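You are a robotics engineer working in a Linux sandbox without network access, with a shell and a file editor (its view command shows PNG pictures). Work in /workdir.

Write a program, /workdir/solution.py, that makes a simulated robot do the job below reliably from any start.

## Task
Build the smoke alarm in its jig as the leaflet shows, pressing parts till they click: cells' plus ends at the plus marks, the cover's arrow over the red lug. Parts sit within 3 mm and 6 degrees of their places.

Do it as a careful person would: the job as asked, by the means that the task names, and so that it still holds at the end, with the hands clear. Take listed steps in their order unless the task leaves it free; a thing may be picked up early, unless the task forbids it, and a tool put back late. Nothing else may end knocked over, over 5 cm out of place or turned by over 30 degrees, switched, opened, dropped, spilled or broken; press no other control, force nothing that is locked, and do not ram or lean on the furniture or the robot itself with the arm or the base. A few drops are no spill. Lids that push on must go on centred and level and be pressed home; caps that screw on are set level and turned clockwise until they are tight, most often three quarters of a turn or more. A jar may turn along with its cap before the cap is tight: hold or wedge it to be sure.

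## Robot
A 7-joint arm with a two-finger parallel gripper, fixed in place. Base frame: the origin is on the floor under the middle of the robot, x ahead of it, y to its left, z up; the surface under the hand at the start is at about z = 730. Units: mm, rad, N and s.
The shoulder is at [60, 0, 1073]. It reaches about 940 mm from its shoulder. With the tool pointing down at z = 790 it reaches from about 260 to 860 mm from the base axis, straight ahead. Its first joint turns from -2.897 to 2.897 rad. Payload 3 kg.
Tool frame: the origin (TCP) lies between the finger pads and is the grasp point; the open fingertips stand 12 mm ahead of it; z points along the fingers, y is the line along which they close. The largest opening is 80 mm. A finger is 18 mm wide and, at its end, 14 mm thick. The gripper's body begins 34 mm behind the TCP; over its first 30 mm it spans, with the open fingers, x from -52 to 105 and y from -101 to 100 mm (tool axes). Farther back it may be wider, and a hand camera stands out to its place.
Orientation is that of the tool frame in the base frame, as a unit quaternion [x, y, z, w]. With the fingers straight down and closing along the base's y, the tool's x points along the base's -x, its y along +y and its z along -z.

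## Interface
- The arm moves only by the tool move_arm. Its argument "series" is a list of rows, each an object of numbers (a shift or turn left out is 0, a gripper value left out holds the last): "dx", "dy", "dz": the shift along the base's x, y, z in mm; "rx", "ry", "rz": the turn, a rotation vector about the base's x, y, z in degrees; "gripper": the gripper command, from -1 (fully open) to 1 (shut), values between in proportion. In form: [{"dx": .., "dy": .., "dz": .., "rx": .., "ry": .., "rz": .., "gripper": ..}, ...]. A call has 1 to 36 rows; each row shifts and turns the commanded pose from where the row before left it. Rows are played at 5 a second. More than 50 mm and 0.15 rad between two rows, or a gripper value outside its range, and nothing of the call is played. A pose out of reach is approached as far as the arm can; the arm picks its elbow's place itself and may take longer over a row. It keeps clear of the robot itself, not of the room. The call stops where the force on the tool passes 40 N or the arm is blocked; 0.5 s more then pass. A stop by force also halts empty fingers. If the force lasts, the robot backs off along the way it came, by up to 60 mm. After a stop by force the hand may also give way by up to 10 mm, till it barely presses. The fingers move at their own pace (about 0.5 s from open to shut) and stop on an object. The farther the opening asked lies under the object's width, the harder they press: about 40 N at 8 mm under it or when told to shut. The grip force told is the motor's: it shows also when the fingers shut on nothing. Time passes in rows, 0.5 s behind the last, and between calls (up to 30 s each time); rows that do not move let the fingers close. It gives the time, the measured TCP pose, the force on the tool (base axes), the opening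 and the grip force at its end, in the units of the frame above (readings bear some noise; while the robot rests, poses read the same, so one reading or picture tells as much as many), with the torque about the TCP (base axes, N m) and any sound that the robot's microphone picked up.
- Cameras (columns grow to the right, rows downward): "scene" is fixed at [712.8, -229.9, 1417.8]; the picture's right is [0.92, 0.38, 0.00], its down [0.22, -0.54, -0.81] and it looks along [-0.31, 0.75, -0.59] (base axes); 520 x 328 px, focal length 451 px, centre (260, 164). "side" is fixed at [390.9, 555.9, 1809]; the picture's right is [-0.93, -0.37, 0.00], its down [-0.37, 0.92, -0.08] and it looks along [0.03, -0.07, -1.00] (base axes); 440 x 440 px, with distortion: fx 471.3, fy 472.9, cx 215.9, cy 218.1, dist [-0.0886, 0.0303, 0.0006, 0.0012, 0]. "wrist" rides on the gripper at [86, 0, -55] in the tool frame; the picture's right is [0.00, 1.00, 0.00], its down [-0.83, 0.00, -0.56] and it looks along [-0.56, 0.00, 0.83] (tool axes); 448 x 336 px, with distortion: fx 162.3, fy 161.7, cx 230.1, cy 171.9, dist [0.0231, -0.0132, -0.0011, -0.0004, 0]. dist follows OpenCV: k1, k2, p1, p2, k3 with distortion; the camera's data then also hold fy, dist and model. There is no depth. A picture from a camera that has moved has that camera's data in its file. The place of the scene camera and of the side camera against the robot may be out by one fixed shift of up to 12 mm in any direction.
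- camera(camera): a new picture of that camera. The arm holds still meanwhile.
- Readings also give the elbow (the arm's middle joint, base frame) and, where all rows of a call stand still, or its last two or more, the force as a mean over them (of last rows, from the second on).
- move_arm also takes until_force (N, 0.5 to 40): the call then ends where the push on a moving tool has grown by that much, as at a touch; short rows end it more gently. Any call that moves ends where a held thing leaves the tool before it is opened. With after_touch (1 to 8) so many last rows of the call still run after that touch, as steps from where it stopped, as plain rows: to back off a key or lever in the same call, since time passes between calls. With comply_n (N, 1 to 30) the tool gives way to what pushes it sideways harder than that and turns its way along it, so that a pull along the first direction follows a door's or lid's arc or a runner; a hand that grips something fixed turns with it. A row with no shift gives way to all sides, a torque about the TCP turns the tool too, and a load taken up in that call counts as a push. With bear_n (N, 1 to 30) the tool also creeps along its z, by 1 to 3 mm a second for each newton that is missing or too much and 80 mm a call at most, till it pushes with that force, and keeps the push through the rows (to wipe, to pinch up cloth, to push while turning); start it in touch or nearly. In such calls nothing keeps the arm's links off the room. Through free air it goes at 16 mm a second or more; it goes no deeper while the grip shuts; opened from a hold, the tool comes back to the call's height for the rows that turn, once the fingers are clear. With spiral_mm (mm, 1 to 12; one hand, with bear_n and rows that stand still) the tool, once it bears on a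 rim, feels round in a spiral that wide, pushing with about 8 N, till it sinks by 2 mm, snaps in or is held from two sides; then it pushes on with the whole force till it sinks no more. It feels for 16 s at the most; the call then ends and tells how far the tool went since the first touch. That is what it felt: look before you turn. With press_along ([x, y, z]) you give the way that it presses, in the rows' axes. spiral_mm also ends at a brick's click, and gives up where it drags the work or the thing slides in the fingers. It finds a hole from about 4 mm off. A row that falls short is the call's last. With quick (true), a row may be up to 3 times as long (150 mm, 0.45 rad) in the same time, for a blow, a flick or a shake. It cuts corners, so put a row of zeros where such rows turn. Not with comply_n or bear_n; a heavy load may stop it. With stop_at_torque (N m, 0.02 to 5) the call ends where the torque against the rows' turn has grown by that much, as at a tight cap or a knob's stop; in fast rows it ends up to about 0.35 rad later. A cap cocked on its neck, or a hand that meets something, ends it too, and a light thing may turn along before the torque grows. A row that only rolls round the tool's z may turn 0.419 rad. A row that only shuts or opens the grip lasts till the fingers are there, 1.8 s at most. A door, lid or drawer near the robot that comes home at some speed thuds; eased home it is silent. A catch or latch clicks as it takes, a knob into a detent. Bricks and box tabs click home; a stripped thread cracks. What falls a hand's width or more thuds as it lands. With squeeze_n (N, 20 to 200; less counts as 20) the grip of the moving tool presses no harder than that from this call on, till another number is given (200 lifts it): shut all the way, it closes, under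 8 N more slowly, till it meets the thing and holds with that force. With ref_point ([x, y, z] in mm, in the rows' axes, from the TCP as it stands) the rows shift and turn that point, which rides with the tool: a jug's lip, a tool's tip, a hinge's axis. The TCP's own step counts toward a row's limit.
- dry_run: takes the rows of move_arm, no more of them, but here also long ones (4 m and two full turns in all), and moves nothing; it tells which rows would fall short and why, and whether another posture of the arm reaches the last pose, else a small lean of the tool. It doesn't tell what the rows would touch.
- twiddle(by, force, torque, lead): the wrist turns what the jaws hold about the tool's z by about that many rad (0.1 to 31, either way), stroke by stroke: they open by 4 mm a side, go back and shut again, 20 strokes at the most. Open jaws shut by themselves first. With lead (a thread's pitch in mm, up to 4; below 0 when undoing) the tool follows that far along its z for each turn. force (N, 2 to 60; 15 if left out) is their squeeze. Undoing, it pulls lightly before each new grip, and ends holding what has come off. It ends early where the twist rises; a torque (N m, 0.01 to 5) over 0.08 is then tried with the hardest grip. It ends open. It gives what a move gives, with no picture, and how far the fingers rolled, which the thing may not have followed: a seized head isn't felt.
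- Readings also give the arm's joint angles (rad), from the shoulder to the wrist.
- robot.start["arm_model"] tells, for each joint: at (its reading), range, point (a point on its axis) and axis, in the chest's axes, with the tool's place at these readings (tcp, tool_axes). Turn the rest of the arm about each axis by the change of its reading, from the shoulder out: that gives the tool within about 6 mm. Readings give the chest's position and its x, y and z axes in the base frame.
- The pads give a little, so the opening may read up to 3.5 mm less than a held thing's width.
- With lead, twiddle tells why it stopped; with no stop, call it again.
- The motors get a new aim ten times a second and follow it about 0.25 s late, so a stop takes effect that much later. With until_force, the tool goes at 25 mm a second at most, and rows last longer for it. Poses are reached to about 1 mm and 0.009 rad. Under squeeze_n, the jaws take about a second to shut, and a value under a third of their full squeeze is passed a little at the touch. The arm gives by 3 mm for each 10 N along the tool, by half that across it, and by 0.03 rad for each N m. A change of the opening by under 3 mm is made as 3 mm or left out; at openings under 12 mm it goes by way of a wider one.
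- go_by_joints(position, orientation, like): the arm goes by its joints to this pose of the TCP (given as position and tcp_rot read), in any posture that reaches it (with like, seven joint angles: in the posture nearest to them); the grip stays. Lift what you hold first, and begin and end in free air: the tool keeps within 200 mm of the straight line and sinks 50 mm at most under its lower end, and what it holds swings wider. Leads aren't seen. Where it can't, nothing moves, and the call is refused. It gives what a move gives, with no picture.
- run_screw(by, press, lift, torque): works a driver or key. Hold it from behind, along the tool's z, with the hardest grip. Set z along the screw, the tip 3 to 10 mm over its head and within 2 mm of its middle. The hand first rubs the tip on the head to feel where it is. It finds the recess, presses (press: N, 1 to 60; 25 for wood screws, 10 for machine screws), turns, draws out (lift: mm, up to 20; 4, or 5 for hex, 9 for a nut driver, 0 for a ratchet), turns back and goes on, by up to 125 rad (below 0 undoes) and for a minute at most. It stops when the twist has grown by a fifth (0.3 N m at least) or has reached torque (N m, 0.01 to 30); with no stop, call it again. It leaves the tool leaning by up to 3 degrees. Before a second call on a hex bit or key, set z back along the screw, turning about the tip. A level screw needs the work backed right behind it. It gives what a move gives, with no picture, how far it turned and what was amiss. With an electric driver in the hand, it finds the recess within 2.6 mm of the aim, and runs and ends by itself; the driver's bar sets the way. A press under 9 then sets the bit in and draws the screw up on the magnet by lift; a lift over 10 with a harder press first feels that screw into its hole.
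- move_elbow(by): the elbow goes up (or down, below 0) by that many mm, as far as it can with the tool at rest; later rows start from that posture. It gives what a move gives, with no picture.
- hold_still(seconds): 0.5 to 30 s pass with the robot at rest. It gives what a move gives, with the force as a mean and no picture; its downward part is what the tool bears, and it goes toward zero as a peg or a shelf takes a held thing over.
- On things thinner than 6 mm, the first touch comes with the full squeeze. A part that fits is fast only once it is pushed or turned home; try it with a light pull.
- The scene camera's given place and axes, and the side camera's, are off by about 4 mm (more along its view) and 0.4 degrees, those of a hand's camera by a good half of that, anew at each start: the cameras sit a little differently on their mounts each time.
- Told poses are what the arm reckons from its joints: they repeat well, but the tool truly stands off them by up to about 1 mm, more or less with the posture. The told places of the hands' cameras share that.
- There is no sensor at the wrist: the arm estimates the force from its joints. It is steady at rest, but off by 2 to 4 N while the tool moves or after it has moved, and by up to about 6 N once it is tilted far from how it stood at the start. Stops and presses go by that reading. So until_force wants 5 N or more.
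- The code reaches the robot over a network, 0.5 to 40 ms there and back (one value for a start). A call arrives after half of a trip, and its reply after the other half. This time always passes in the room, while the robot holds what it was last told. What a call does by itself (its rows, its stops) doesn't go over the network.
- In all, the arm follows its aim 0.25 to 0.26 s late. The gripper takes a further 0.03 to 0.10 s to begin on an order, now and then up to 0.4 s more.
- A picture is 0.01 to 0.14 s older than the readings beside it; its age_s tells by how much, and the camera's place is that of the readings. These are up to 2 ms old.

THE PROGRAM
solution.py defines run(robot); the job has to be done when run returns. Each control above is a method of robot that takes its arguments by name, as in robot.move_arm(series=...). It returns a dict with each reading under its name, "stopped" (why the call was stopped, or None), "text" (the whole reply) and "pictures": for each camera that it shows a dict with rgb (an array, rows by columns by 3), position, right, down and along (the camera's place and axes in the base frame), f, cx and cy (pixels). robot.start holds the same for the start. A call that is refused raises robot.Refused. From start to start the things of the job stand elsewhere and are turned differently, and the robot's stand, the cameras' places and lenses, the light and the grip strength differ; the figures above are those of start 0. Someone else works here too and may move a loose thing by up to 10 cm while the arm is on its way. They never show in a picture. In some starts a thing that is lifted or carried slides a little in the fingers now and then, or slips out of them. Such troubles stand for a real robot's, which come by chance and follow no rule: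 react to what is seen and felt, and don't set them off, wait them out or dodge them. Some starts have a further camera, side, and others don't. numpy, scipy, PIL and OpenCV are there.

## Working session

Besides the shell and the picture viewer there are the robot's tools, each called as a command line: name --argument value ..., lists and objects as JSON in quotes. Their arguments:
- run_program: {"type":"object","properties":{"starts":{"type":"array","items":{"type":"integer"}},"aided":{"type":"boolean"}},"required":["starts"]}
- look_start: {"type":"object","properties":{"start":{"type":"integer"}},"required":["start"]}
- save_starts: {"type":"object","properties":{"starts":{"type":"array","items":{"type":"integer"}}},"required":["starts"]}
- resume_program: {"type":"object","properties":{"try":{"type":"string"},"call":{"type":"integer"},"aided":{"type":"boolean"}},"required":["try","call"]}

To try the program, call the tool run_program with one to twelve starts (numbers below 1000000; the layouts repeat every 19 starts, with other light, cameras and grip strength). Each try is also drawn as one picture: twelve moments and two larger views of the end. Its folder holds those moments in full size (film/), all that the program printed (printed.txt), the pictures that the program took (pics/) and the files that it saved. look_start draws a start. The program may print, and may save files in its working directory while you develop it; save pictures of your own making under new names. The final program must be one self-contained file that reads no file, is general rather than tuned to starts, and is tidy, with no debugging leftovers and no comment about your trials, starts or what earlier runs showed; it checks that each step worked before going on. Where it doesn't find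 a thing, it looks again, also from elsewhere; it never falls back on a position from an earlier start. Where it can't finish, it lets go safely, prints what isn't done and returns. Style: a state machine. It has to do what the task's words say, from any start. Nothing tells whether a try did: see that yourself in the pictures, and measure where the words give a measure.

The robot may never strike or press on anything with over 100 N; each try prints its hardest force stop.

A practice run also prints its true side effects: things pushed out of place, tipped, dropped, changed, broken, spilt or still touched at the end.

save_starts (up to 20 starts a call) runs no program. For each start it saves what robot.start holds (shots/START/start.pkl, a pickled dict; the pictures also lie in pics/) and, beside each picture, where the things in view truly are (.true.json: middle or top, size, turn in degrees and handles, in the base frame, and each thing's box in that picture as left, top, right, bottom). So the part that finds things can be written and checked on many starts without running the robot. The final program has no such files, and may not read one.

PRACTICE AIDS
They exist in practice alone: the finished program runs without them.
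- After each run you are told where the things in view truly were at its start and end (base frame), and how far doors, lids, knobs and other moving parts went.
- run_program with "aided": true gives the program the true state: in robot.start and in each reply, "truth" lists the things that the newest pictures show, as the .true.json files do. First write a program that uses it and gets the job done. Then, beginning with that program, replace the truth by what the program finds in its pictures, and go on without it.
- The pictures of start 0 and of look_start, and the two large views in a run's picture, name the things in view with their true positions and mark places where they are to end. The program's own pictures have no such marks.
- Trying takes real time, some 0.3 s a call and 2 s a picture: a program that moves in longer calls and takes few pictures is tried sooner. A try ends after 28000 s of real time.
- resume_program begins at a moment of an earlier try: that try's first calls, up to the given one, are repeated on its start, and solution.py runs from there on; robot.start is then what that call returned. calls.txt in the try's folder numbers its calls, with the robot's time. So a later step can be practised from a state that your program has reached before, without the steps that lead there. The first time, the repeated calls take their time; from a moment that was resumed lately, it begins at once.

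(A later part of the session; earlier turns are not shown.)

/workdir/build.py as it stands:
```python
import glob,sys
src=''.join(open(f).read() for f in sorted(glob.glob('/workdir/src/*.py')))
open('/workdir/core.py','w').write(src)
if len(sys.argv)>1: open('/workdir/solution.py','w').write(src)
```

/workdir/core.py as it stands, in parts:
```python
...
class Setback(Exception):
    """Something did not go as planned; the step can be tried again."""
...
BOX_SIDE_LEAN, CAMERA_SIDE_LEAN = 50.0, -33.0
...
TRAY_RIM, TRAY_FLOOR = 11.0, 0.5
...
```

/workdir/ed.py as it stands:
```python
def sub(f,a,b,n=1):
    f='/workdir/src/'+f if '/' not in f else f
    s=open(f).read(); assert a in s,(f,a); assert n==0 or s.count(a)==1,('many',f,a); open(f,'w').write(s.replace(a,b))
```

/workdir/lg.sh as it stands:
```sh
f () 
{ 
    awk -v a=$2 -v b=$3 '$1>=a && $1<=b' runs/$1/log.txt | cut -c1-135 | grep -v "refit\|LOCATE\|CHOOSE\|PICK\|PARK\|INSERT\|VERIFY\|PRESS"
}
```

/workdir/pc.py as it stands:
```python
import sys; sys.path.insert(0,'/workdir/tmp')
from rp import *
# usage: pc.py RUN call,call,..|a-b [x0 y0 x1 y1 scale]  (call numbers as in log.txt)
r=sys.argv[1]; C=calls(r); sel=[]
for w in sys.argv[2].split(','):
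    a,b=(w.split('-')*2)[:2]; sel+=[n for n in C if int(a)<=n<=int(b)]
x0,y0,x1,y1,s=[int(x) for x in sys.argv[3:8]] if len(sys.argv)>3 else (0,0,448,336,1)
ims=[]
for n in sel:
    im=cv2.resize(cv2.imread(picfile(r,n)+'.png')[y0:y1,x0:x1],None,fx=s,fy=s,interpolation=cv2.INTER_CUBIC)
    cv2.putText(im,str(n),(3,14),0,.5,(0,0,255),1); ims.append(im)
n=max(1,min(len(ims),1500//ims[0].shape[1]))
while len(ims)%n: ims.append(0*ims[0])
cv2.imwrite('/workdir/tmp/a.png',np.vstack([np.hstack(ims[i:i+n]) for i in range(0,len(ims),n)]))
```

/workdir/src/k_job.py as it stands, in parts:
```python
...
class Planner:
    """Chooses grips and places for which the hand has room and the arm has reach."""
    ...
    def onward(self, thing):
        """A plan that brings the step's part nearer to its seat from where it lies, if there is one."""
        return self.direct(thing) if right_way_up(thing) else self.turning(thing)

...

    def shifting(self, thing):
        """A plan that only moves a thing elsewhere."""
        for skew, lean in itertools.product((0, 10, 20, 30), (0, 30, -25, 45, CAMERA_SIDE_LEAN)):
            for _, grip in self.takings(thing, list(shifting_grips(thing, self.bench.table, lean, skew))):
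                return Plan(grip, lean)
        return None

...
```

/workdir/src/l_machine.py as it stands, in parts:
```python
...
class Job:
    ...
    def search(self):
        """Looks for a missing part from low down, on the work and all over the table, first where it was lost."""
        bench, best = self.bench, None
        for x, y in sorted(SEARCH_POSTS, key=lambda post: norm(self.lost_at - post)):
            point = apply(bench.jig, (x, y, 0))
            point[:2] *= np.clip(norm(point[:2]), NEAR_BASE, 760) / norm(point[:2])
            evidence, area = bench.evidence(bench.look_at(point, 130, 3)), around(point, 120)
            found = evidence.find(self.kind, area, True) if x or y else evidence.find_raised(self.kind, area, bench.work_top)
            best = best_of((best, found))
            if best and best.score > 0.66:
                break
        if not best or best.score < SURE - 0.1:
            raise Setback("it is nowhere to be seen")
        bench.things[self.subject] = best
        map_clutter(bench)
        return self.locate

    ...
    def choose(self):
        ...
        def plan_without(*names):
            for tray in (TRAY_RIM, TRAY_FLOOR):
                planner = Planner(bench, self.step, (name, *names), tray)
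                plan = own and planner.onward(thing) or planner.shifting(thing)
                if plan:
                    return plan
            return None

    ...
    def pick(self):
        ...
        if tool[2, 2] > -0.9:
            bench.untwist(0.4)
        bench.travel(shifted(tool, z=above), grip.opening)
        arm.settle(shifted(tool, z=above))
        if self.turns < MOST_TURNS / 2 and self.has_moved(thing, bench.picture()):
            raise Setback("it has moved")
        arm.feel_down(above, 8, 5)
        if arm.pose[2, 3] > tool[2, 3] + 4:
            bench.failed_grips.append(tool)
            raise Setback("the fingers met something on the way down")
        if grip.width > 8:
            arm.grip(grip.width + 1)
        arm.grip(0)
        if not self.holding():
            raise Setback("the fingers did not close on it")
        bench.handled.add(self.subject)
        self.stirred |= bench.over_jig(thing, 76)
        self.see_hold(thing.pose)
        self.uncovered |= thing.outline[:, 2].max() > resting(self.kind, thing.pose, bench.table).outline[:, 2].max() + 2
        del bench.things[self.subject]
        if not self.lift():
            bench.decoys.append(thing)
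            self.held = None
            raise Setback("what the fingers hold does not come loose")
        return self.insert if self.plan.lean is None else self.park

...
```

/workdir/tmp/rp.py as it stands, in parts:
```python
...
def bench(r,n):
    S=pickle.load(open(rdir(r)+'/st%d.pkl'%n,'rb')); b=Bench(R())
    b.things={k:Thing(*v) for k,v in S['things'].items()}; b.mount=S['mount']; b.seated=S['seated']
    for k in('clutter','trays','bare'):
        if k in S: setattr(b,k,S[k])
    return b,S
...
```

run_program --starts '[70,72,73,74,75,76,77,81,83,86]' --aided true

```text
start 70: the program ran to its end; ended at 1751 s after 1175 calls; force stops 0; side effects: none; picture: runs/036_start70/film.png
truly, at the start (base frame, mm): alarm shell middle [303.0, 657.0, 738.0], turned 132.0 degrees; green circuit board middle [192.0, 578.0, 750.0], turned -50.0 degrees; insect screen middle [287.0, 488.0, 743.0], turned -144.0 degrees; black sensor chamber middle [321.0, 364.0, 735.0], turned -135.0 degrees; orange emitter middle [646.0, 156.0, 734.0], turned 9.0 degrees; purple receiver middle [355.0, 277.0, 734.0], turned 1.0 degrees; brass horn middle [556.0, 520.0, 738.0], turned -153.0 degrees; blue radio module middle [502.0, 564.0, 736.0], turned 6.0 degrees; red light pipe middle [396.0, 264.0, 736.0], turned 68.0 degrees; grey chamber lid middle [779.0, 316.0, 736.0], turned 73.0 degrees; purple cell middle [112.0, 571.0, 737.0], turned 173.0 degrees; purple cell middle [242.0, 431.0, 737.0], turned 54.0 degrees; alarm cover middle [629.0, 345.0, 752.0], turned 131.0 degrees; teal test button middle [603.0, 115.0, 736.0], turned 168.0 degrees; yellow dust cap middle [505.0, 203.0, 744.0], turned 138.0 degrees; leaflet middle [621.0, 635.0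, 863.0], turned -45.0 degrees
truly, at the end (base frame, mm): alarm shell middle [441.0, 455.0, 748.0], turned -45.0 degrees; green circuit board middle [444.0, 458.0, 757.0], turned -45.0 degrees; insect screen middle [443.0, 457.0, 763.0], turned -138.0 degrees; black sensor chamber middle [444.0, 458.0, 755.0], turned -45.0 degrees; orange emitter middle [438.0, 464.0, 761.0], turned -46.0 degrees; brass horn middle [416.0, 492.0, 758.0], turned -118.0 degrees; blue radio module middle [467.0, 418.0, 760.0], turned 136.0 degrees; grey chamber lid middle [443.0, 457.0, 779.0], turned -3.0 degrees; purple cell middle [211.0, 535.0, 740.0], turned -106.0 degrees; purple cell middle [242.0, 431.0, 737.0], turned 54.0 degrees; alarm cover middle [629.0, 345.0, 752.0], turned 131.0 degrees; teal test button middle [603.0, 115.0, 736.0], turned 168.0 degrees; yellow dust cap middle [505.0, 203.0, 744.0], turned 138.0 degrees; red plug middle [703.0, 82.0, 737.0], turned 45.0 degrees; blue plug middle [652.0, 31.0, 737.0], turned 45.0 degrees; orange plug middle [779.0, 59.0, 737.0], turned 45.0 degrees
left 5 jig [444.6 458.9]

start 72: the program ran to its end; ended at 1284 s after 969 calls; force stops 0; side effects: none; picture: runs/036_start72/film.png
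truly, at the start (base frame, mm): alarm shell middle [332.0, 630.0, 738.0], turned 160.0 degrees; green circuit board middle [403.0, 447.0, 745.0], turned -145.0 degrees; insect screen middle [480.0, 233.0, 743.0], turned -51.0 degrees; black sensor chamber middle [397.0, 293.0, 735.0], turned -174.0 degrees; orange emitter middle [787.0, 211.0, 734.0], turned 43.0 degrees; purple receiver middle [509.0, 181.0, 734.0], turned -19.0 degrees; brass horn middle [486.0, 519.0, 738.0], turned 51.0 degrees; blue radio module middle [421.0, 198.0, 736.0], turned 69.0 degrees; red light pipe middle [685.0, 390.0, 736.0], turned 55.0 degrees; grey chamber lid middle [635.0, 71.0, 736.0], turned 156.0 degrees; purple cell middle [172.0, 494.0, 737.0], turned -169.0 degrees; purple cell middle [260.0, 361.0, 737.0], turned 131.0 degrees; alarm cover middle [711.0, 277.0, 752.0], turned -44.0 degrees; teal test button middle [689.0, 148.0, 736.0], turned 47.0 degrees; yellow dust cap middle [579.0, 123.0, 744.0], turned -41.0 degrees
truly, at the end (base frame, mm): alarm shell middle [513.0, 386.0, 748.0], turned -44.0 degrees; green circuit board middle [516.0, 389.0, 757.0], turned -44.0 degrees; insect screen middle [515.0, 389.0, 763.0], turned -11.0 degrees; black sensor chamber middle [516.0, 389.0, 755.0], turned -44.0 degrees; orange emitter middle [510.0, 395.0, 761.0], turned -44.0 degrees; purple receiver middle [521.0, 384.0, 761.0], turned 136.0 degrees; brass horn middle [488.0, 422.0, 758.0], turned 42.0 degrees; blue radio module middle [540.0, 350.0, 760.0], turned 136.0 degrees; red light pipe middle [473.0, 403.0, 761.0], turned -140.0 degrees; grey chamber lid middle [515.0, 389.0, 779.0], turned 160.0 degrees; purple cell middle [483.0, 356.0, 750.0], turned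 -44.0 degrees; purple cell middle [549.0, 423.0, 750.0], turned -44.0 degrees; alarm cover middle [516.0, 389.0, 769.0], turned -44.0 degrees; teal test button middle [536.0, 343.0, 783.0], turned 79.0 degrees; yellow dust cap middle [516.0, 389.0, 791.0], turned 0.0 degrees; leaflet middle [692.0, 565.0, 863.0], turned -45.0 degrees
left 0 jig [515.9 388.3]

start 73: the program ran to its end; ended at 1179 s after 940 calls; force stops 1, the hardest at 47 N; side effects: none; picture: runs/036_start73/film.png
truly, at the start (base frame, mm): alarm shell middle [308.0, 691.0, 738.0], turned -138.0 degrees; green circuit board middle [137.0, 595.0, 748.0], turned -46.0 degrees; insect screen middle [337.0, 325.0, 743.0], turned 154.0 degrees; black sensor chamber middle [240.0, 532.0, 735.0], turned -48.0 degrees; orange emitter middle [500.0, 355.0, 734.0], turned -111.0 degrees; purple receiver middle [431.0, 144.0, 734.0], turned -68.0 degrees; brass horn middle [131.0, 467.0, 738.0], turned 10.0 degrees; blue radio module middle [233.0, 383.0, 736.0], turned -118.0 degrees; red light pipe middle [254.0, 312.0, 736.0], turned 133.0 degrees; grey chamber lid middle [432.0, 314.0, 736.0], turned -41.0 degrees; purple cell middle [20.0, 536.0, 737.0], turned 174.0 degrees; purple cell middle [189.0, 452.0, 737.0], turned 24.0 degrees; alarm cover middle [576.0, 225.0, 752.0], turned 139.0 degrees; teal test button middle [435.0, 195.0, 736.0], turned 30.0 degrees; yellow dust cap middle [485.0, 97.0, 744.0], turned 57.0 degrees
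truly, at the end (base frame, mm): alarm shell middle [371.0, 457.0, 748.0], turned -44.0 degrees; green circuit board middle [375.0, 460.0, 757.0], turned -44.0 degrees; insect screen middle [374.0, 460.0, 763.0], turned 172.0 degrees; black sensor chamber middle [375.0, 460.0, 755.0], turned -44.0 degrees; orange emitter middle [369.0, 466.0, 761.0], turned 137.0 degrees; purple receiver middle [380.0, 455.0, 761.0], turned -45.0 degrees; brass horn middle [347.0, 493.0, 758.0], turned -20.0 degrees; blue radio module middle [399.0, 421.0, 760.0], turned 136.0 degrees; red light pipe middle [332.0, 473.0, 761.0], turned -1.0 degrees; grey chamber lid middle [374.0, 460.0, 779.0], turned -26.0 degrees; purple cell middle [342.0, 427.0, 750.0], turned -44.0 degrees; purple cell middle [408.0, 494.0, 750.0], turned -44.0 degrees; alarm cover middle [375.0, 461.0, 769.0], turned -45.0 degrees; teal test button middle [393.0, 414.0, 783.0], turned 43.0 degrees; yellow dust cap middle [375.0, 461.0, 791.0], turned 107.0 degrees; leaflet middle [634.0, 544.0, 863.0], turned -42.0 degrees
left 0 jig [374.2 460.3]

start 74: the program ran to its end; ended at 1095 s after 895 calls; force stops 0; side effects: none; picture: runs/036_start74/film.png
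truly, at the start (base frame, mm): alarm shell middle [260.0, 707.0, 738.0], turned -120.0 degrees; green circuit board middle [183.0, 591.0, 750.0], turned -45.0 degrees; insect screen middle [420.0, 605.0, 743.0], turned -125.0 degrees; black sensor chamber middle [283.0, 392.0, 735.0], turned 76.0 degrees; orange emitter middle [176.0, 504.0, 734.0], turned -12.0 degrees; purple receiver middle [307.0, 459.0, 734.0], turned 132.0 degrees; brass horn middle [372.0, 640.0, 738.0], turned 81.0 degrees; blue radio module middle [85.0, 620.0, 736.0], turned 128.0 degrees; red light pipe middle [363.0, 243.0, 736.0], turned -170.0 degrees; grey chamber lid middle [499.0, 263.0, 736.0], turned -95.0 degrees; purple cell middle [240.0, 480.0, 737.0], turned -73.0 degrees; purple cell middle [211.0, 428.0, 737.0], turned 132.0 degrees; alarm cover middle [601.0, 346.0, 752.0], turned -144.0 degrees; teal test button middle [417.0, 358.0, 736.0], turned -69.0 degrees; yellow dust cap middle [326.0, 319.0, 744.0], turned 56.0 degrees; blue plug middle [617.0, 66.0, 737.0], turned 45.0 degrees
truly, at the end (base frame, mm): alarm shell middle [406.0, 490.0, 748.0], turned -45.0 degrees; green circuit board middle [410.0, 494.0, 757.0], turned -45.0 degrees; insect screen middle [411.0, 494.0, 763.0], turned -106.0 degrees; black sensor chamber middle [410.0, 494.0, 755.0], turned -45.0 degrees; orange emitter middle [405.0, 500.0, 761.0], turned -45.0 degrees; purple receiver middle [416.0, 488.0, 761.0], turned 134.0 degrees; brass horn middle [383.0, 527.0, 758.0], turned 78.0 degrees; blue radio module middle [434.0, 454.0, 760.0], turned -45.0 degrees; red light pipe middle [367.0, 508.0, 761.0], turned 24.0 degrees; grey chamber lid middle [411.0, 494.0, 779.0], turned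 -70.0 degrees; purple cell middle [443.0, 527.0, 750.0], turned -45.0 degrees; purple cell middle [377.0, 461.0, 750.0], turned -46.0 degrees; alarm cover middle [410.0, 494.0, 769.0], turned -44.0 degrees; teal test button middle [429.0, 448.0, 783.0], turned -68.0 degrees; yellow dust cap middle [410.0, 494.0, 791.0], turned 73.0 degrees; leaflet middle [569.0, 686.0, 863.0], turned -45.0 degrees
left 0 jig [410.7 495.6]

start 75: the program ran to its end; ended at 1204 s after 977 calls; force stops 1, the hardest at 42 N; side effects: none; picture: runs/036_start75/film.png
truly, at the start (base frame, mm): alarm shell middle [404.0, 656.0, 738.0], turned -46.0 degrees; green circuit board middle [386.0, 444.0, 739.0], turned -28.0 degrees; insect screen middle [451.0, 234.0, 743.0], turned -135.0 degrees; black sensor chamber middle [516.0, 608.0, 735.0], turned -124.0 degrees; orange emitter middle [479.0, 566.0, 734.0], turned 108.0 degrees; purple receiver middle [479.0, 275.0, 734.0], turned -99.0 degrees; brass horn middle [524.0, 241.0, 738.0], turned -140.0 degrees; blue radio module middle [419.0, 306.0, 736.0], turned -75.0 degrees; red light pipe middle [554.0, 292.0, 736.0], turned 94.0 degrees; grey chamber lid middle [609.0, 239.0, 736.0], turned -57.0 degrees; purple cell middle [287.0, 486.0, 740.0], turned 16.0 degrees; purple cell middle [315.0, 385.0, 737.0], turned 41.0 degrees; alarm cover middle [733.0, 295.0, 752.0], turned -43.0 degrees; teal test button middle [759.0, 102.0, 736.0], turned -163.0 degrees; yellow dust cap middle [695.0, 149.0, 744.0], turned 156.0 degrees
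truly, at the end (base frame, mm): alarm shell middle [547.0, 421.0, 748.0], turned -44.0 degrees; green circuit board middle [550.0, 425.0, 757.0], turned -45.0 degrees; insect screen middle [549.0, 426.0, 763.0], turned -104.0 degrees; black sensor chamber middle [550.0, 425.0, 755.0], turned -45.0 degrees; orange emitter middle [545.0, 430.0, 761.0], turned 135.0 degrees; purple receiver middle [556.0, 419.0, 761.0], turned -45.0 degrees; brass horn middle [523.0, 458.0, 758.0], turned -121.0 degrees; blue radio module middle [574.0, 385.0, 760.0], turned -46.0 degrees; red light pipe middle [508.0, 439.0, 761.0], turned 23.0 degrees; grey chamber lid middle [549.0, 426.0, 779.0], turned -32.0 degrees; purple cell middle [583.0, 458.0, 750.0], turned -43.0 degrees; purple cell middle [518.0, 391.0, 750.0], turned -44.0 degrees; alarm cover middle [551.0, 425.0, 769.0], turned -44.0 degrees; teal test button middle [570.0, 378.0, 783.0], turned -151.0 degrees; yellow dust cap middle [551.0, 425.0, 791.0], turned -174.0 degrees; leaflet middle [727.0, 600.0, 863.0], turned -45.0 degrees
left 0 jig [551.1 424.6]

start 76: the program ran to its end; ended at 1206 s after 951 calls; force stops 0; side effects: none; picture: runs/036_start76/film.png
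truly, at the start (base frame, mm): alarm shell middle [305.0, 734.0, 738.0], turned -50.0 degrees; green circuit board middle [236.0, 602.0, 751.0], turned -32.0 degrees; insect screen middle [418.0, 370.0, 743.0], turned -153.0 degrees; black sensor chamber middle [418.0, 656.0, 735.0], turned -132.0 degrees; orange emitter middle [549.0, 446.0, 734.0], turned -132.0 degrees; purple receiver middle [580.0, 290.0, 734.0], turned 63.0 degrees; brass horn middle [459.0, 310.0, 738.0], turned 171.0 degrees; blue radio module middle [368.0, 332.0, 736.0], turned 152.0 degrees; red light pipe middle [458.0, 421.0, 736.0], turned -145.0 degrees; grey chamber lid middle [307.0, 509.0, 736.0], turned 129.0 degrees; purple cell middle [88.0, 638.0, 737.0], turned 143.0 degrees; purple cell middle [147.0, 527.0, 737.0], turned 156.0 degrees; alarm cover middle [682.0, 364.0, 752.0], turned 59.0 degrees; teal test button middle [512.0, 407.0, 736.0], turned 26.0 degrees; yellow dust cap middle [345.0, 431.0, 744.0], turned -58.0 degrees
truly, at the end (base frame, mm): alarm shell middle [443.0, 527.0, 748.0], turned -45.0 degrees; green circuit board middle [447.0, 530.0, 757.0], turned -45.0 degrees; insect screen middle [447.0, 530.0, 763.0], turned -135.0 degrees; black sensor chamber middle [447.0, 530.0, 755.0], turned -45.0 degrees; orange emitter middle [441.0, 536.0, 761.0], turned 134.0 degrees; purple receiver middle [452.0, 525.0, 761.0], turned -46.0 degrees; blue radio module middle [471.0, 491.0, 760.0], turned -47.0 degrees; red light pipe middle [404.0, 544.0, 761.0], turned -125.0 degrees; grey chamber lid middle [447.0, 530.0, 779.0], turned 124.0 degrees; purple cell middle [413.0, 497.0, 750.0], turned -46.0 degrees; purple cell middle [480.0, 563.0, 750.0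], turned -45.0 degrees; alarm cover middle [446.0, 530.0, 769.0], turned -46.0 degrees; teal test button middle [464.0, 483.0, 783.0], turned 36.0 degrees; yellow dust cap middle [446.0, 530.0, 791.0], turned -62.0 degrees; leaflet middle [621.0, 706.0, 863.0], turned -45.0 degrees
left 0 jig [446.9 530. ]

start 77: the program ran to its end; ended at 1308 s after 1028 calls; force stops 0; side effects: none; picture: runs/036_start77/film.png
truly, at the start (base frame, mm): alarm shell middle [343.0, 582.0, 738.0], turned -132.0 degrees; green circuit board middle [272.0, 491.0, 750.0], turned -45.0 degrees; insect screen middle [525.0, 161.0, 743.0], turned -118.0 degrees; black sensor chamber middle [161.0, 485.0, 735.0], turned -134.0 degrees; orange emitter middle [387.0, 377.0, 734.0], turned -72.0 degrees; purple receiver middle [522.0, 264.0, 734.0], turned -147.0 degrees; brass horn middle [585.0, 240.0, 738.0], turned 58.0 degrees; blue radio module middle [188.0, 548.0, 736.0], turned 124.0 degrees; red light pipe middle [537.0, 489.0, 736.0], turned -9.0 degrees; grey chamber lid middle [395.0, 288.0, 736.0], turned -154.0 degrees; purple cell middle [191.0, 419.0, 741.0], turned 53.0 degrees; purple cell middle [218.0, 385.0, 741.0], turned 87.0 degrees; alarm cover middle [757.0, 254.0, 752.0], turned -43.0 degrees; teal test button middle [362.0, 452.0, 736.0], turned 18.0 degrees; yellow dust cap middle [665.0, 112.0, 744.0], turned 148.0 degrees; blue plug middle [723.0, -40.0, 737.0], turned 45.0 degrees
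truly, at the end (base frame, mm): alarm shell middle [514.0, 385.0, 748.0], turned -45.0 degrees; green circuit board middle [518.0, 389.0, 757.0], turned -45.0 degrees; insect screen middle [518.0, 389.0, 763.0], turned -87.0 degrees; black sensor chamber middle [518.0, 389.0, 755.0], turned -45.0 degrees; orange emitter middle [512.0, 395.0, 761.0], turned 135.0 degrees; purple receiver middle [524.0, 383.0, 761.0], turned 136.0 degrees; brass horn middle [490.0, 422.0, 758.0], turned 82.0 degrees; blue radio module middle [542.0, 349.0, 760.0], turned -45.0 degrees; red light pipe middle [475.0, 403.0, 761.0], turned -87.0 degrees; grey chamber lid middle [518.0, 389.0, 779.0], turned -154.0 degrees; purple cell middle [484.0, 356.0, 750.0], turned -45.0 degrees; purple cell middle [550.0, 422.0, 750.0], turned -45.0 degrees; alarm cover middle [517.0, 389.0, 769.0], turned -44.0 degrees; teal test button middle [536.0, 343.0, 783.0], turned 10.0 degrees; yellow dust cap middle [517.0, 389.0, 791.0], turned 178.0 degrees; leaflet middle [621.0, 611.0, 863.0], turned -50.0 degrees
left 0 jig [517.2 388.8]

start 81: the program ran to its end; ended at 1169 s after 932 calls; force stops 1, the hardest at 58 N; side effects: none; picture: runs/036_start81/film.png
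truly, at the start (base frame, mm): alarm shell middle [320.0, 691.0, 738.0], turned 26.0 degrees; green circuit board middle [467.0, 608.0, 745.0], turned -167.0 degrees; insect screen middle [483.0, 342.0, 743.0], turned 93.0 degrees; black sensor chamber middle [361.0, 377.0, 735.0], turned -24.0 degrees; orange emitter middle [307.0, 485.0, 734.0], turned -44.0 degrees; purple receiver middle [643.0, 180.0, 734.0], turned 29.0 degrees; brass horn middle [346.0, 527.0, 738.0], turned 25.0 degrees; blue radio module middle [161.0, 621.0, 736.0], turned 167.0 degrees; red light pipe middle [613.0, 238.0, 736.0], turned -90.0 degrees; grey chamber lid middle [544.0, 290.0, 736.0], turned -163.0 degrees; purple cell middle [126.0, 567.0, 737.0], turned 106.0 degrees; purple cell middle [197.0, 524.0, 743.0], turned 45.0 degrees; alarm cover middle [667.0, 359.0, 752.0], turned -128.0 degrees; teal test button middle [378.0, 300.0, 736.0], turned 109.0 degrees; yellow dust cap middle [564.0, 100.0, 744.0], turned 84.0 degrees
truly, at the end (base frame, mm): alarm shell middle [478.0, 491.0, 748.0], turned -46.0 degrees; green circuit board middle [481.0, 494.0, 757.0], turned -46.0 degrees; insect screen middle [481.0, 494.0, 763.0], turned 106.0 degrees; black sensor chamber middle [481.0, 494.0, 755.0], turned -45.0 degrees; orange emitter middle [476.0, 499.0, 761.0], turned 135.0 degrees; purple receiver middle [487.0, 488.0, 761.0], turned 135.0 degrees; brass horn middle [454.0, 527.0, 758.0], turned 4.0 degrees; blue radio module middle [505.0, 454.0, 760.0], turned -46.0 degrees; red light pipe middle [439.0, 508.0, 761.0], turned 23.0 degrees; grey chamber lid middle [481.0, 494.0, 779.0], turned -152.0 degrees; purple cell middle [515.0, 527.0, 750.0], turned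 -46.0 degrees; purple cell middle [448.0, 461.0, 750.0], turned -46.0 degrees; alarm cover middle [481.0, 494.0, 769.0], turned -45.0 degrees; teal test button middle [500.0, 448.0, 783.0], turned 108.0 degrees; yellow dust cap middle [481.0, 494.0, 791.0], turned 115.0 degrees; leaflet middle [657.0, 671.0, 863.0], turned -45.0 degrees
left 0 jig [481.6 493.1]

start 83: the program ran to its end; ended at 1253 s after 998 calls; force stops 1, the hardest at 40 N; side effects: none; picture: runs/036_start83/film.png
truly, at the start (base frame, mm): alarm shell middle [375.0, 735.0, 738.0], turned -45.0 degrees; green circuit board middle [388.0, 530.0, 739.0], turned -66.0 degrees; insect screen middle [617.0, 181.0, 743.0], turned 64.0 degrees; black sensor chamber middle [403.0, 380.0, 735.0], turned -135.0 degrees; orange emitter middle [466.0, 641.0, 734.0], turned 175.0 degrees; purple receiver middle [521.0, 351.0, 734.0], turned -64.0 degrees; brass horn middle [202.0, 623.0, 739.0], turned -145.0 degrees; blue radio module middle [491.0, 685.0, 736.0], turned -96.0 degrees; red light pipe middle [321.0, 644.0, 736.0], turned -103.0 degrees; grey chamber lid middle [649.0, 526.0, 736.0], turned -72.0 degrees; purple cell middle [275.0, 589.0, 737.0], turned 138.0 degrees; purple cell middle [263.0, 504.0, 737.0], turned -63.0 degrees; alarm cover middle [675.0, 356.0, 752.0], turned -54.0 degrees; teal test button middle [552.0, 253.0, 736.0], turned -122.0 degrees; yellow dust cap middle [798.0, 230.0, 744.0], turned -70.0 degrees
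truly, at the end (base frame, mm): alarm shell middle [512.0, 526.0, 748.0], turned -45.0 degrees; green circuit board middle [517.0, 529.0, 757.0], turned -45.0 degrees; insect screen middle [517.0, 528.0, 763.0], turned 108.0 degrees; orange emitter middle [511.0, 535.0, 761.0], turned 135.0 degrees; brass horn middle [489.0, 562.0, 758.0], turned -141.0 degrees; blue radio module middle [540.0, 489.0, 760.0], turned 135.0 degrees; red light pipe middle [474.0, 543.0, 761.0], turned 139.0 degrees; grey chamber lid middle [517.0, 528.0, 779.0], turned -35.0 degrees; purple cell middle [549.0, 562.0, 750.0], turned -45.0 degrees; purple cell middle [483.0, 496.0, 750.0], turned -45.0 degrees; alarm cover middle [516.0, 529.0, 769.0], turned -44.0 degrees; teal test button middle [535.0, 483.0, 783.0], turned -106.0 degrees; yellow dust cap middle [516.0, 529.0, 791.0], turned 64.0 degrees; leaflet middle [671.0, 714.0, 863.0], turned -45.0 degrees
left 0 jig [516.1 531.1]

start 86: the program ran to its end; ended at 1146 s after 925 calls; force stops 0; side effects: none; picture: runs/036_start86/film.png
truly, at the start (base frame, mm): alarm shell middle [315.0, 628.0, 738.0], turned -132.0 degrees; green circuit board middle [202.0, 562.0, 750.0], turned -45.0 degrees; insect screen middle [428.0, 314.0, 743.0], turned -137.0 degrees; black sensor chamber middle [69.0, 564.0, 735.0], turned 71.0 degrees; orange emitter middle [454.0, 224.0, 734.0], turned -3.0 degrees; purple receiver middle [332.0, 354.0, 734.0], turned 161.0 degrees; brass horn middle [124.0, 614.0, 738.0], turned -94.0 degrees; blue radio module middle [277.0, 377.0, 736.0], turned 93.0 degrees; red light pipe middle [191.0, 470.0, 736.0], turned 104.0 degrees; grey chamber lid middle [371.0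, 268.0, 736.0], turned 74.0 degrees; purple cell middle [138.0, 528.0, 745.0], turned 12.0 degrees; purple cell middle [271.0, 445.0, 737.0], turned -106.0 degrees; alarm cover middle [594.0, 320.0, 752.0], turned -47.0 degrees; teal test button middle [494.0, 139.0, 736.0], turned -102.0 degrees; yellow dust cap middle [588.0, 108.0, 744.0], turned -83.0 degrees; leaflet middle [629.0, 624.0, 863.0], turned -47.0 degrees
truly, at the end (base frame, mm): alarm shell middle [442.0, 457.0, 748.0], turned -45.0 degrees; green circuit board middle [446.0, 460.0, 757.0], turned -45.0 degrees; insect screen middle [447.0, 460.0, 763.0], turned -106.0 degrees; black sensor chamber middle [446.0, 460.0, 755.0], turned -45.0 degrees; orange emitter middle [440.0, 465.0, 761.0], turned 135.0 degrees; purple receiver middle [452.0, 454.0, 761.0], turned -45.0 degrees; brass horn middle [419.0, 493.0, 758.0], turned -135.0 degrees; blue radio module middle [470.0, 420.0, 760.0], turned -46.0 degrees; red light pipe middle [403.0, 474.0, 761.0], turned 11.0 degrees; grey chamber lid middle [447.0, 460.0, 779.0], turned 81.0 degrees; purple cell middle [479.0, 494.0, 750.0], turned -45.0 degrees; purple cell middle [413.0, 427.0, 750.0], turned -45.0 degrees; alarm cover middle [446.0, 460.0, 769.0], turned -44.0 degrees; teal test button middle [465.0, 414.0, 783.0], turned -79.0 degrees; yellow dust cap middle [446.0, 460.0, 791.0], turned -50.0 degrees; leaflet middle [629.0, 624.0, 863.0], turned -47.0 degrees
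left 0 jig [446.2 460.6]
```

```bash
cd /workdir; python3 sm.py 036 | grep "==\|<<\|STOP\|hops[2-9]\|END" | cut -c1-330; for d in runs/035* runs/036*; do echo -n "${d#runs/} $(grep -c snap $d/sounds.txt)/$(grep -vc snap $d/sounds.txt)  "; done; echo; . ./lg.sh; f 036_start70 690 860 | cut -c1-140
```

```text
== 036_start70
   receiver 330 park@246 STOP@247 stopped in row 20: the held thing left the tool; the commanded <<receiver: it slipped out of the fingers>> recover@247 search@250 park@278 press@316
   END STOP@659 stopped in row 9: the held thing left the tool; the commanded <<first cell: it slipped out of the fingers>> recover@659 search@662 hand@691 0.04 [0.0, 3.7, 0.0, 0.0, 0.0, 0.0] <<first cell: what the fingers hold does not come loose>> recover@692 survey@695  ['first cell'] search@711 <<first cell: it is nowhere to
== 036_start72
   cover 853 STOP@799 stopped in row 12: the held thing left the tool; the commanded <<cover: it slipped out of the fingers>> recover@799 search@802
== 036_start73
   pipe 431 park@343 park@370 STOP@424 stopped in row 2: F passed its limit
== 036_start74
   emitter 294 park@194 park@221 hops4
== 036_start75
   pipe 467 park@368 park@391 STOP@443 stopped in row 2: F passed its limit
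   cap 976 hops5
== 036_start76
   emitter 266 park@194 hops5
   cap 950 hops4
== 036_start77
   receiver 384 park@326 hops3
   screen 662 hops2
   first cell 785 STOP@722 stopped in row 9: the held thing left the tool; the commanded <<first cell: it slipped out of the fingers>> recover@722 search@725
   button 974 <<button: it has slid in the fingers>> recover@926 park@927 hand@929 0.52 [0.9, -0.1, 2.5, 0.3, 2.5, 0.0]
   cap 1027 hops3
== 036_start81
   pipe 452 park@390 STOP@445 stopped in row 2: F passed its limit
   cap 931 hops2 press@913
== 036_start83
   emitter 259 park@169 park@196 hops3
   pipe 443 park@362 park@386 STOP@436 stopped in row 2: F passed its limit
   cap 997 <<cap: there is no room to take it>> recover@854 survey@857 park@892 <<cap: the fingers met something on the way down>> recover@912 survey@915 hand@950 0.78 [2.5, 0.2, 0.3, -0.3, 4.0, -0.0] hops3
== 036_start86
   emitter 284 park@188 park@213 hops5
035_start59 12/0  035_start60 12/0  035_start61 12/0  035_start62 10/0  035_start63 12/0  035_start64 12/0  035_start65 12/0  035_start66 12/0  035_start67 /  035_start68 12/0  035_start69 12/0  035_start71 12/0  036_start70 7/0  036_start72 12/0  036_start73 12/0  036_start74 12/0  036_start75 12/0  036_start76 12/0  036_start77 12/0  036_start81 12/0  036_start83 12/0  036_start86 12/0  
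691    hand 0.04 [0.  3.7 0. ] [0. 0. 0.] w 11.7 [0.04] truth d[0.7 2.1 1.3] yaw -102.0 tilt 35 z[727.0, 757.0]
692 >> first cell: what the fingers hold does not come loose
692 RECOVER first cell t910 p146 q3 0.1
695 SURVEY first cell t914 p146 q3 0.1
711    second cell 0.57 missing ['first cell']
711 SEARCH first cell t931 p154 q3 0.2
771 >> first cell: it is nowhere to be seen
771 RECOVER first cell t1046 p184 q3 1.0
774 SURVEY first cell t1049 p184 q3 1.1
790    first cell 0.57 second cell 0.30 missing []
798 SEARCH first cell t1092 p195 q3 -0.5
858 >> first cell: it is nowhere to be seen
858 RECOVER first cell t1198 p225 q3 -1.2grep: runs/035_start67/sounds.txt: No such file or directory
grep: runs/035_start67/sounds.txt: No such file or directory
```

```bash
cd /workdir; export OMP_NUM_THREADS=1; . ./lg.sh; f 036_start70 640 692 | cut -c1-140; python3 pc.py 036_start70 663-691
```

```text
645    [111.58 570.44 736.32 | 173.4 90.0 0.0] 0.73 truth d[0.4 0.6 0.7] yaw 173.0 tilt 147 z[727.0, 747.0]
645    lean None w 50.0
651    moved False 0.74 truth d[0.4 0.6 0.7] yaw 173.0 tilt 147 z[727.0, 747.0]
652    feel False z 747.2 dz -44.3 F [2. 1. 0.]
657    hand 0.77 [-0.5  0.8 -1.1] [ 0.  -0.4 -0.4] w 49.4 [0.77] truth d[ 0.2 -0.1 -0.4] yaw 173.0 tilt 148 z[727.0, 747.0]
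659     STOP stopped in row 9: the held thing left the tool; the commanded pose is now the measured one [-0.1, 1.1, -1.1] w 0.0
659 >> first cell: it slipped out of the fingers
659 RECOVER first cell t860 p138 q3 0.4
662 SEARCH first cell t863 p138 q3 0.4
675    [214.01 531.30 740.66 | -129.3 89.9 0.0] 0.74 truth d[-0.   0.7 -0.7] yaw -129.0 tilt 22 z[731.0, 749.0]
675    lean 45 w 35.8
685    moved False 0.81 truth d[-0.   0.7 -0.7] yaw -129.0 tilt 22 z[731.0, 749.0]
686    feel False z 754.3 dz -37.2 F [1. 0. 2.]
691    hand 0.04 [0.  3.7 0. ] [0. 0. 0.] w 11.7 [0.04] truth d[0.7 2.1 1.3] yaw -102.0 tilt 35 z[727.0, 757.0]
692 >> first cell: what the fingers hold does not come loose
692 RECOVER first cell t910 p146 q3 0.1
```

View /workdir/tmp/a.png

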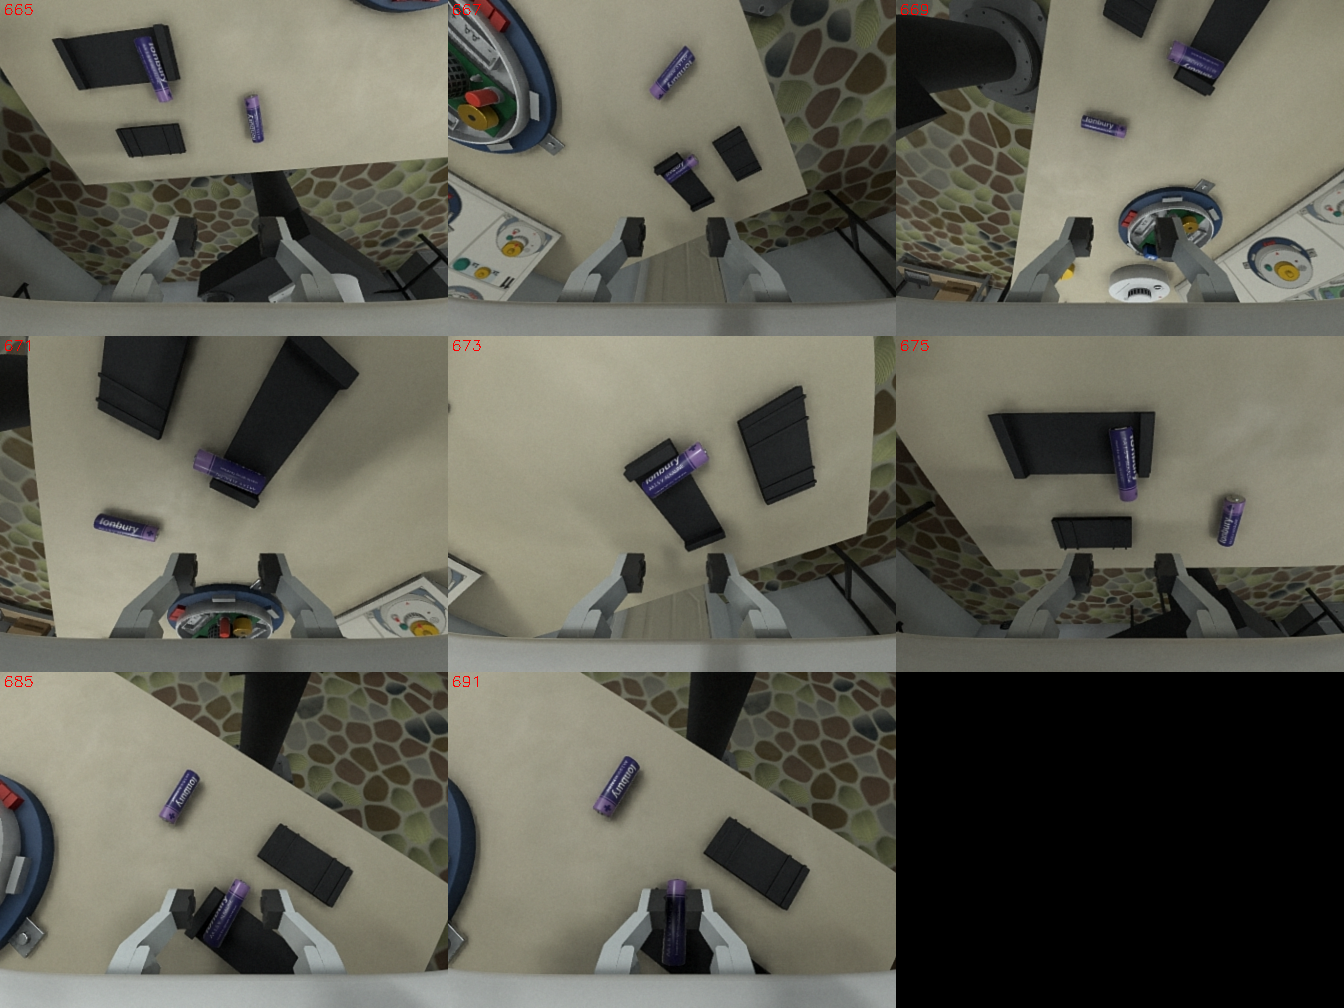

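```bash
cd /workdir; export OMP_NUM_THREADS=1; python3 - <<'E'
from ed import sub
sub('l_machine.py','''            for tray in (TRAY_RIM, TRAY_FLOOR):
                planner = Planner(bench, self.step, (name, *names), tray)
                plan = own and planner.onward(thing) or planner.shifting(thing)
''','''            planners = [Planner(bench, self.step, (name, *names), tray) for tray in (TRAY_RIM, TRAY_FLOOR)]
            for skew, planner in itertools.product((0, 10, 20, 30), planners):
                plan = own and not skew and planner.onward(thing) or planner.shifting(thing, skew)
''')
sub('k_job.py','''    def shifting(self, thing):
        """A plan that only moves a thing elsewhere."""
        for skew, lean in itertools.product((0, 10, 20, 30), (0, 30, -25, 45, CAMERA_SIDE_LEAN)):
''','''    def shifting(self, thing, skew):
        """A plan that only moves a thing elsewhere."""
        for lean in (0, 30, -25, 45, CAMERA_SIDE_LEAN):
''')
sub('l_machine.py','''            bench.decoys.append(thing)
''','''            bench.failed_grips.append(tool)
            bench.decoys += [thing] * (thing.score < 0.7)
''')
sub('l_machine.py','''            raise Setback("it is nowhere to be seen")
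''','''            bench.decoys.clear()
            raise Setback("it is nowhere to be seen")
''')
E
python3 build.py; . ./lg.sh; f 036_start83 848 997 | cut -c1-130; cat > tmp/t35.py <<'E'
import glob,re,sys
for D in sorted(sum((glob.glob('/workdir/runs/%s*'%p) for p in sys.argv[1:]),[])):
    q=None; cur=None; out=[]
    for l in open(D+'/log.txt'):
        w=l.split()
        if len(w)>2 and w[1].isupper() and w[1]!='STOP':
            if cur and cur[0] in('emitter','receiver','cap','radio','horn','button','chamber'):
                if cur[3]>1: out.append('%s h%d q %s>%s>%s'%(cur[0],cur[3]-1,cur[1],cur[2],w[-1]))
            cur=None
            if w[1]=='INSERT': cur=[w[2],q,w[-1],0]
            last=w[-1]
        elif len(w)>2 and w[1]=='refit': q=last
        elif cur and len(w)>2 and w[1]=='feel': cur[3]+=1
    if out: print(D[-7:],' | '.join(out))
E
python3 tmp/t35.py 030 035 036
```

```text
850    verify button 0.70 [0.94 0.20 0.13 | 60.5 0.4 0.3] truth d[-0.2 -0.2 -0.8] yaw -106.0 tilt 0 z[776.0, 789.0]
850 >> button: seated
854    [798.48 231.19 731.30 | 4.7 0.0 0.0] 0.97 truth d[-0.5 -1.2 -1.3] yaw -70.0 tilt 0 z[730.0, 758.0]
854 >> cap: there is no room to take it
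854 RECOVER cap t1061 p160 q3 0.4
857 SURVEY cap t1065 p160 q3 0.4
873     missing []
877    [798.53 231.29 731.30 | 1.6 0.0 0.0] 0.98 truth d[-0.5 -1.3 -1.3] yaw -70.0 tilt 0 z[730.0, 758.0]
877    lean -25 w 15.0
885    moved False 0.94 truth d[-0.5 -1.3 -1.3] yaw -70.0 tilt 0 z[730.0, 758.0]
886    feel False z 763.5 dz -32.4 F [-0.  1.  0.]
891    hand 0.77 [-0.6 -0.6 -0.4] [ 0.  -0.3 -0. ] w 14.4 [0.77] truth d[-1.2 -1.1 -1.9] yaw -70.0 tilt 0 z[730.0, 758.0]
894    hand 0.97 [0. 0. 0.] [0. 0. 0.] w 14.4 [0.95 0.97] truth d[-0.2 -1.1 -2.4] yaw 5.0 tilt 0 z[757.0, 785.0]
895    feel False z 768.1 dz -27.8 F [-4.  1.  4.]
896    feel True z 766.4 dz -29.5 F [-2. -1. -0.]
904    [733.09 196.87 731.30 | 79.4 -0.0 -0.0] 0.71 truth d[-1.1 -0.9  3.7] yaw 5.0 tilt 10 z[728.0, 770.0]
904    lean None w 15.0
911    moved False 0.92 truth d[-1.1 -0.9  3.7] yaw 5.0 tilt 10 z[728.0, 770.0]
912    feel True z 765.2 dz -30.7 F [-2. -1.  2.]
912 >> cap: the fingers met something on the way down
912 RECOVER cap t1146 p176 q3 0.1
915 SURVEY cap t1149 p176 q3 0.1
931     missing []
935    [735.72 198.75 731.30 | -0.6 0.0 0.0] 0.66 truth d[-2.7 -3.7  3.7] yaw 6.0 tilt 10 z[728.0, 770.0]
935    lean None w 15.0
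941    moved False 0.91 truth d[-2.7 -3.7  3.7] yaw 6.0 tilt 10 z[728.0, 770.0]
942    feel True z 764.8 dz -31.1 F [-1. -1.  2.]
947    hand 0.44 [ 1.6 -0.3  0.6] [-0.2  1.2 -0. ] w 14.0 [0.44] truth d[-2.6 -1.7 -0.5] yaw 4.0 tilt 0 z[730.0, 758.0]
950    hand 0.78 [2.5 0.2 0.3] [-0.3  4.  -0. ] w 14.0 [0.46 0.78] truth d[-0.2 -1.7 -0.1] yaw 65.0 tilt 1 z[802.0, 832.0]
957    feel True z 825.6 dz 13.0 F [-1. -1. -0.]
963    feel True z 824.1 dz 11.5 F [-0. -2. -1.]
969    feel True z 824.1 dz 11.5 F [-2. -2.  0.]
975    feel True z 814.2 dz 1.6 F [ 2. -2.  0.]
982     heard snap F [-2.8, -4.8, 17.9]
983    pushed 21 dz -0.7
983    off [-0.3  1.3]
989    centred [-0.3  0.3] [-1.  5.  2.]
997    verify cap 0.91 [-0.03 0.05 0.42 | 106.3 0.6 -0.2] truth d[ 0.1 -0.9 -1. ] yaw 64.0 tilt 0 z[777.0, 805.0]
997 >> cap: seated
997 FINISH None t1251 p191 q3 -0.1
start51 cap h1 q 0.4>0.3>0.4
start54 emitter h3 q 0.3>0.1>0.4 | receiver h4 q 0.4>0.2>0.3
start55 chamber h24 q 0.4>0.2>-0.2
start56 cap h1 q -0.1>-0.2>-0.1
start58 emitter h2 q 0.2>0.4>0.5 | radio h2 q 0.3>0.7>0.2 | cap h2 q -0.1>-0.2>-0.1
start60 radio h1 q 0.2>0.1>0.2
start69 cap h2 q 0.4>0.3>0.5
start72 cap h1 q 0.0>-0.1>0.1
start74 emitter h4 q 0.1>0.4>0.2
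start75 button h1 q -0.2>-0.2>-0.1 | cap h5 q -0.1>-0.2>-0.0
start76 emitter h5 q 0.2>0.2>0.3 | cap h4 q 0.1>0.2>0.2
start77 receiver h3 q 0.0>-0.4>0.1 | cap h3 q -0.1>-0.2>0.0
start81 cap h2 q -0.1>-0.2>0.0
start83 emitter h3 q 0.4>0.2>0.5 | cap h3 q 0.3>0.1>0.4
start86 emitter h5 q 0.1>0.2>0.2
```

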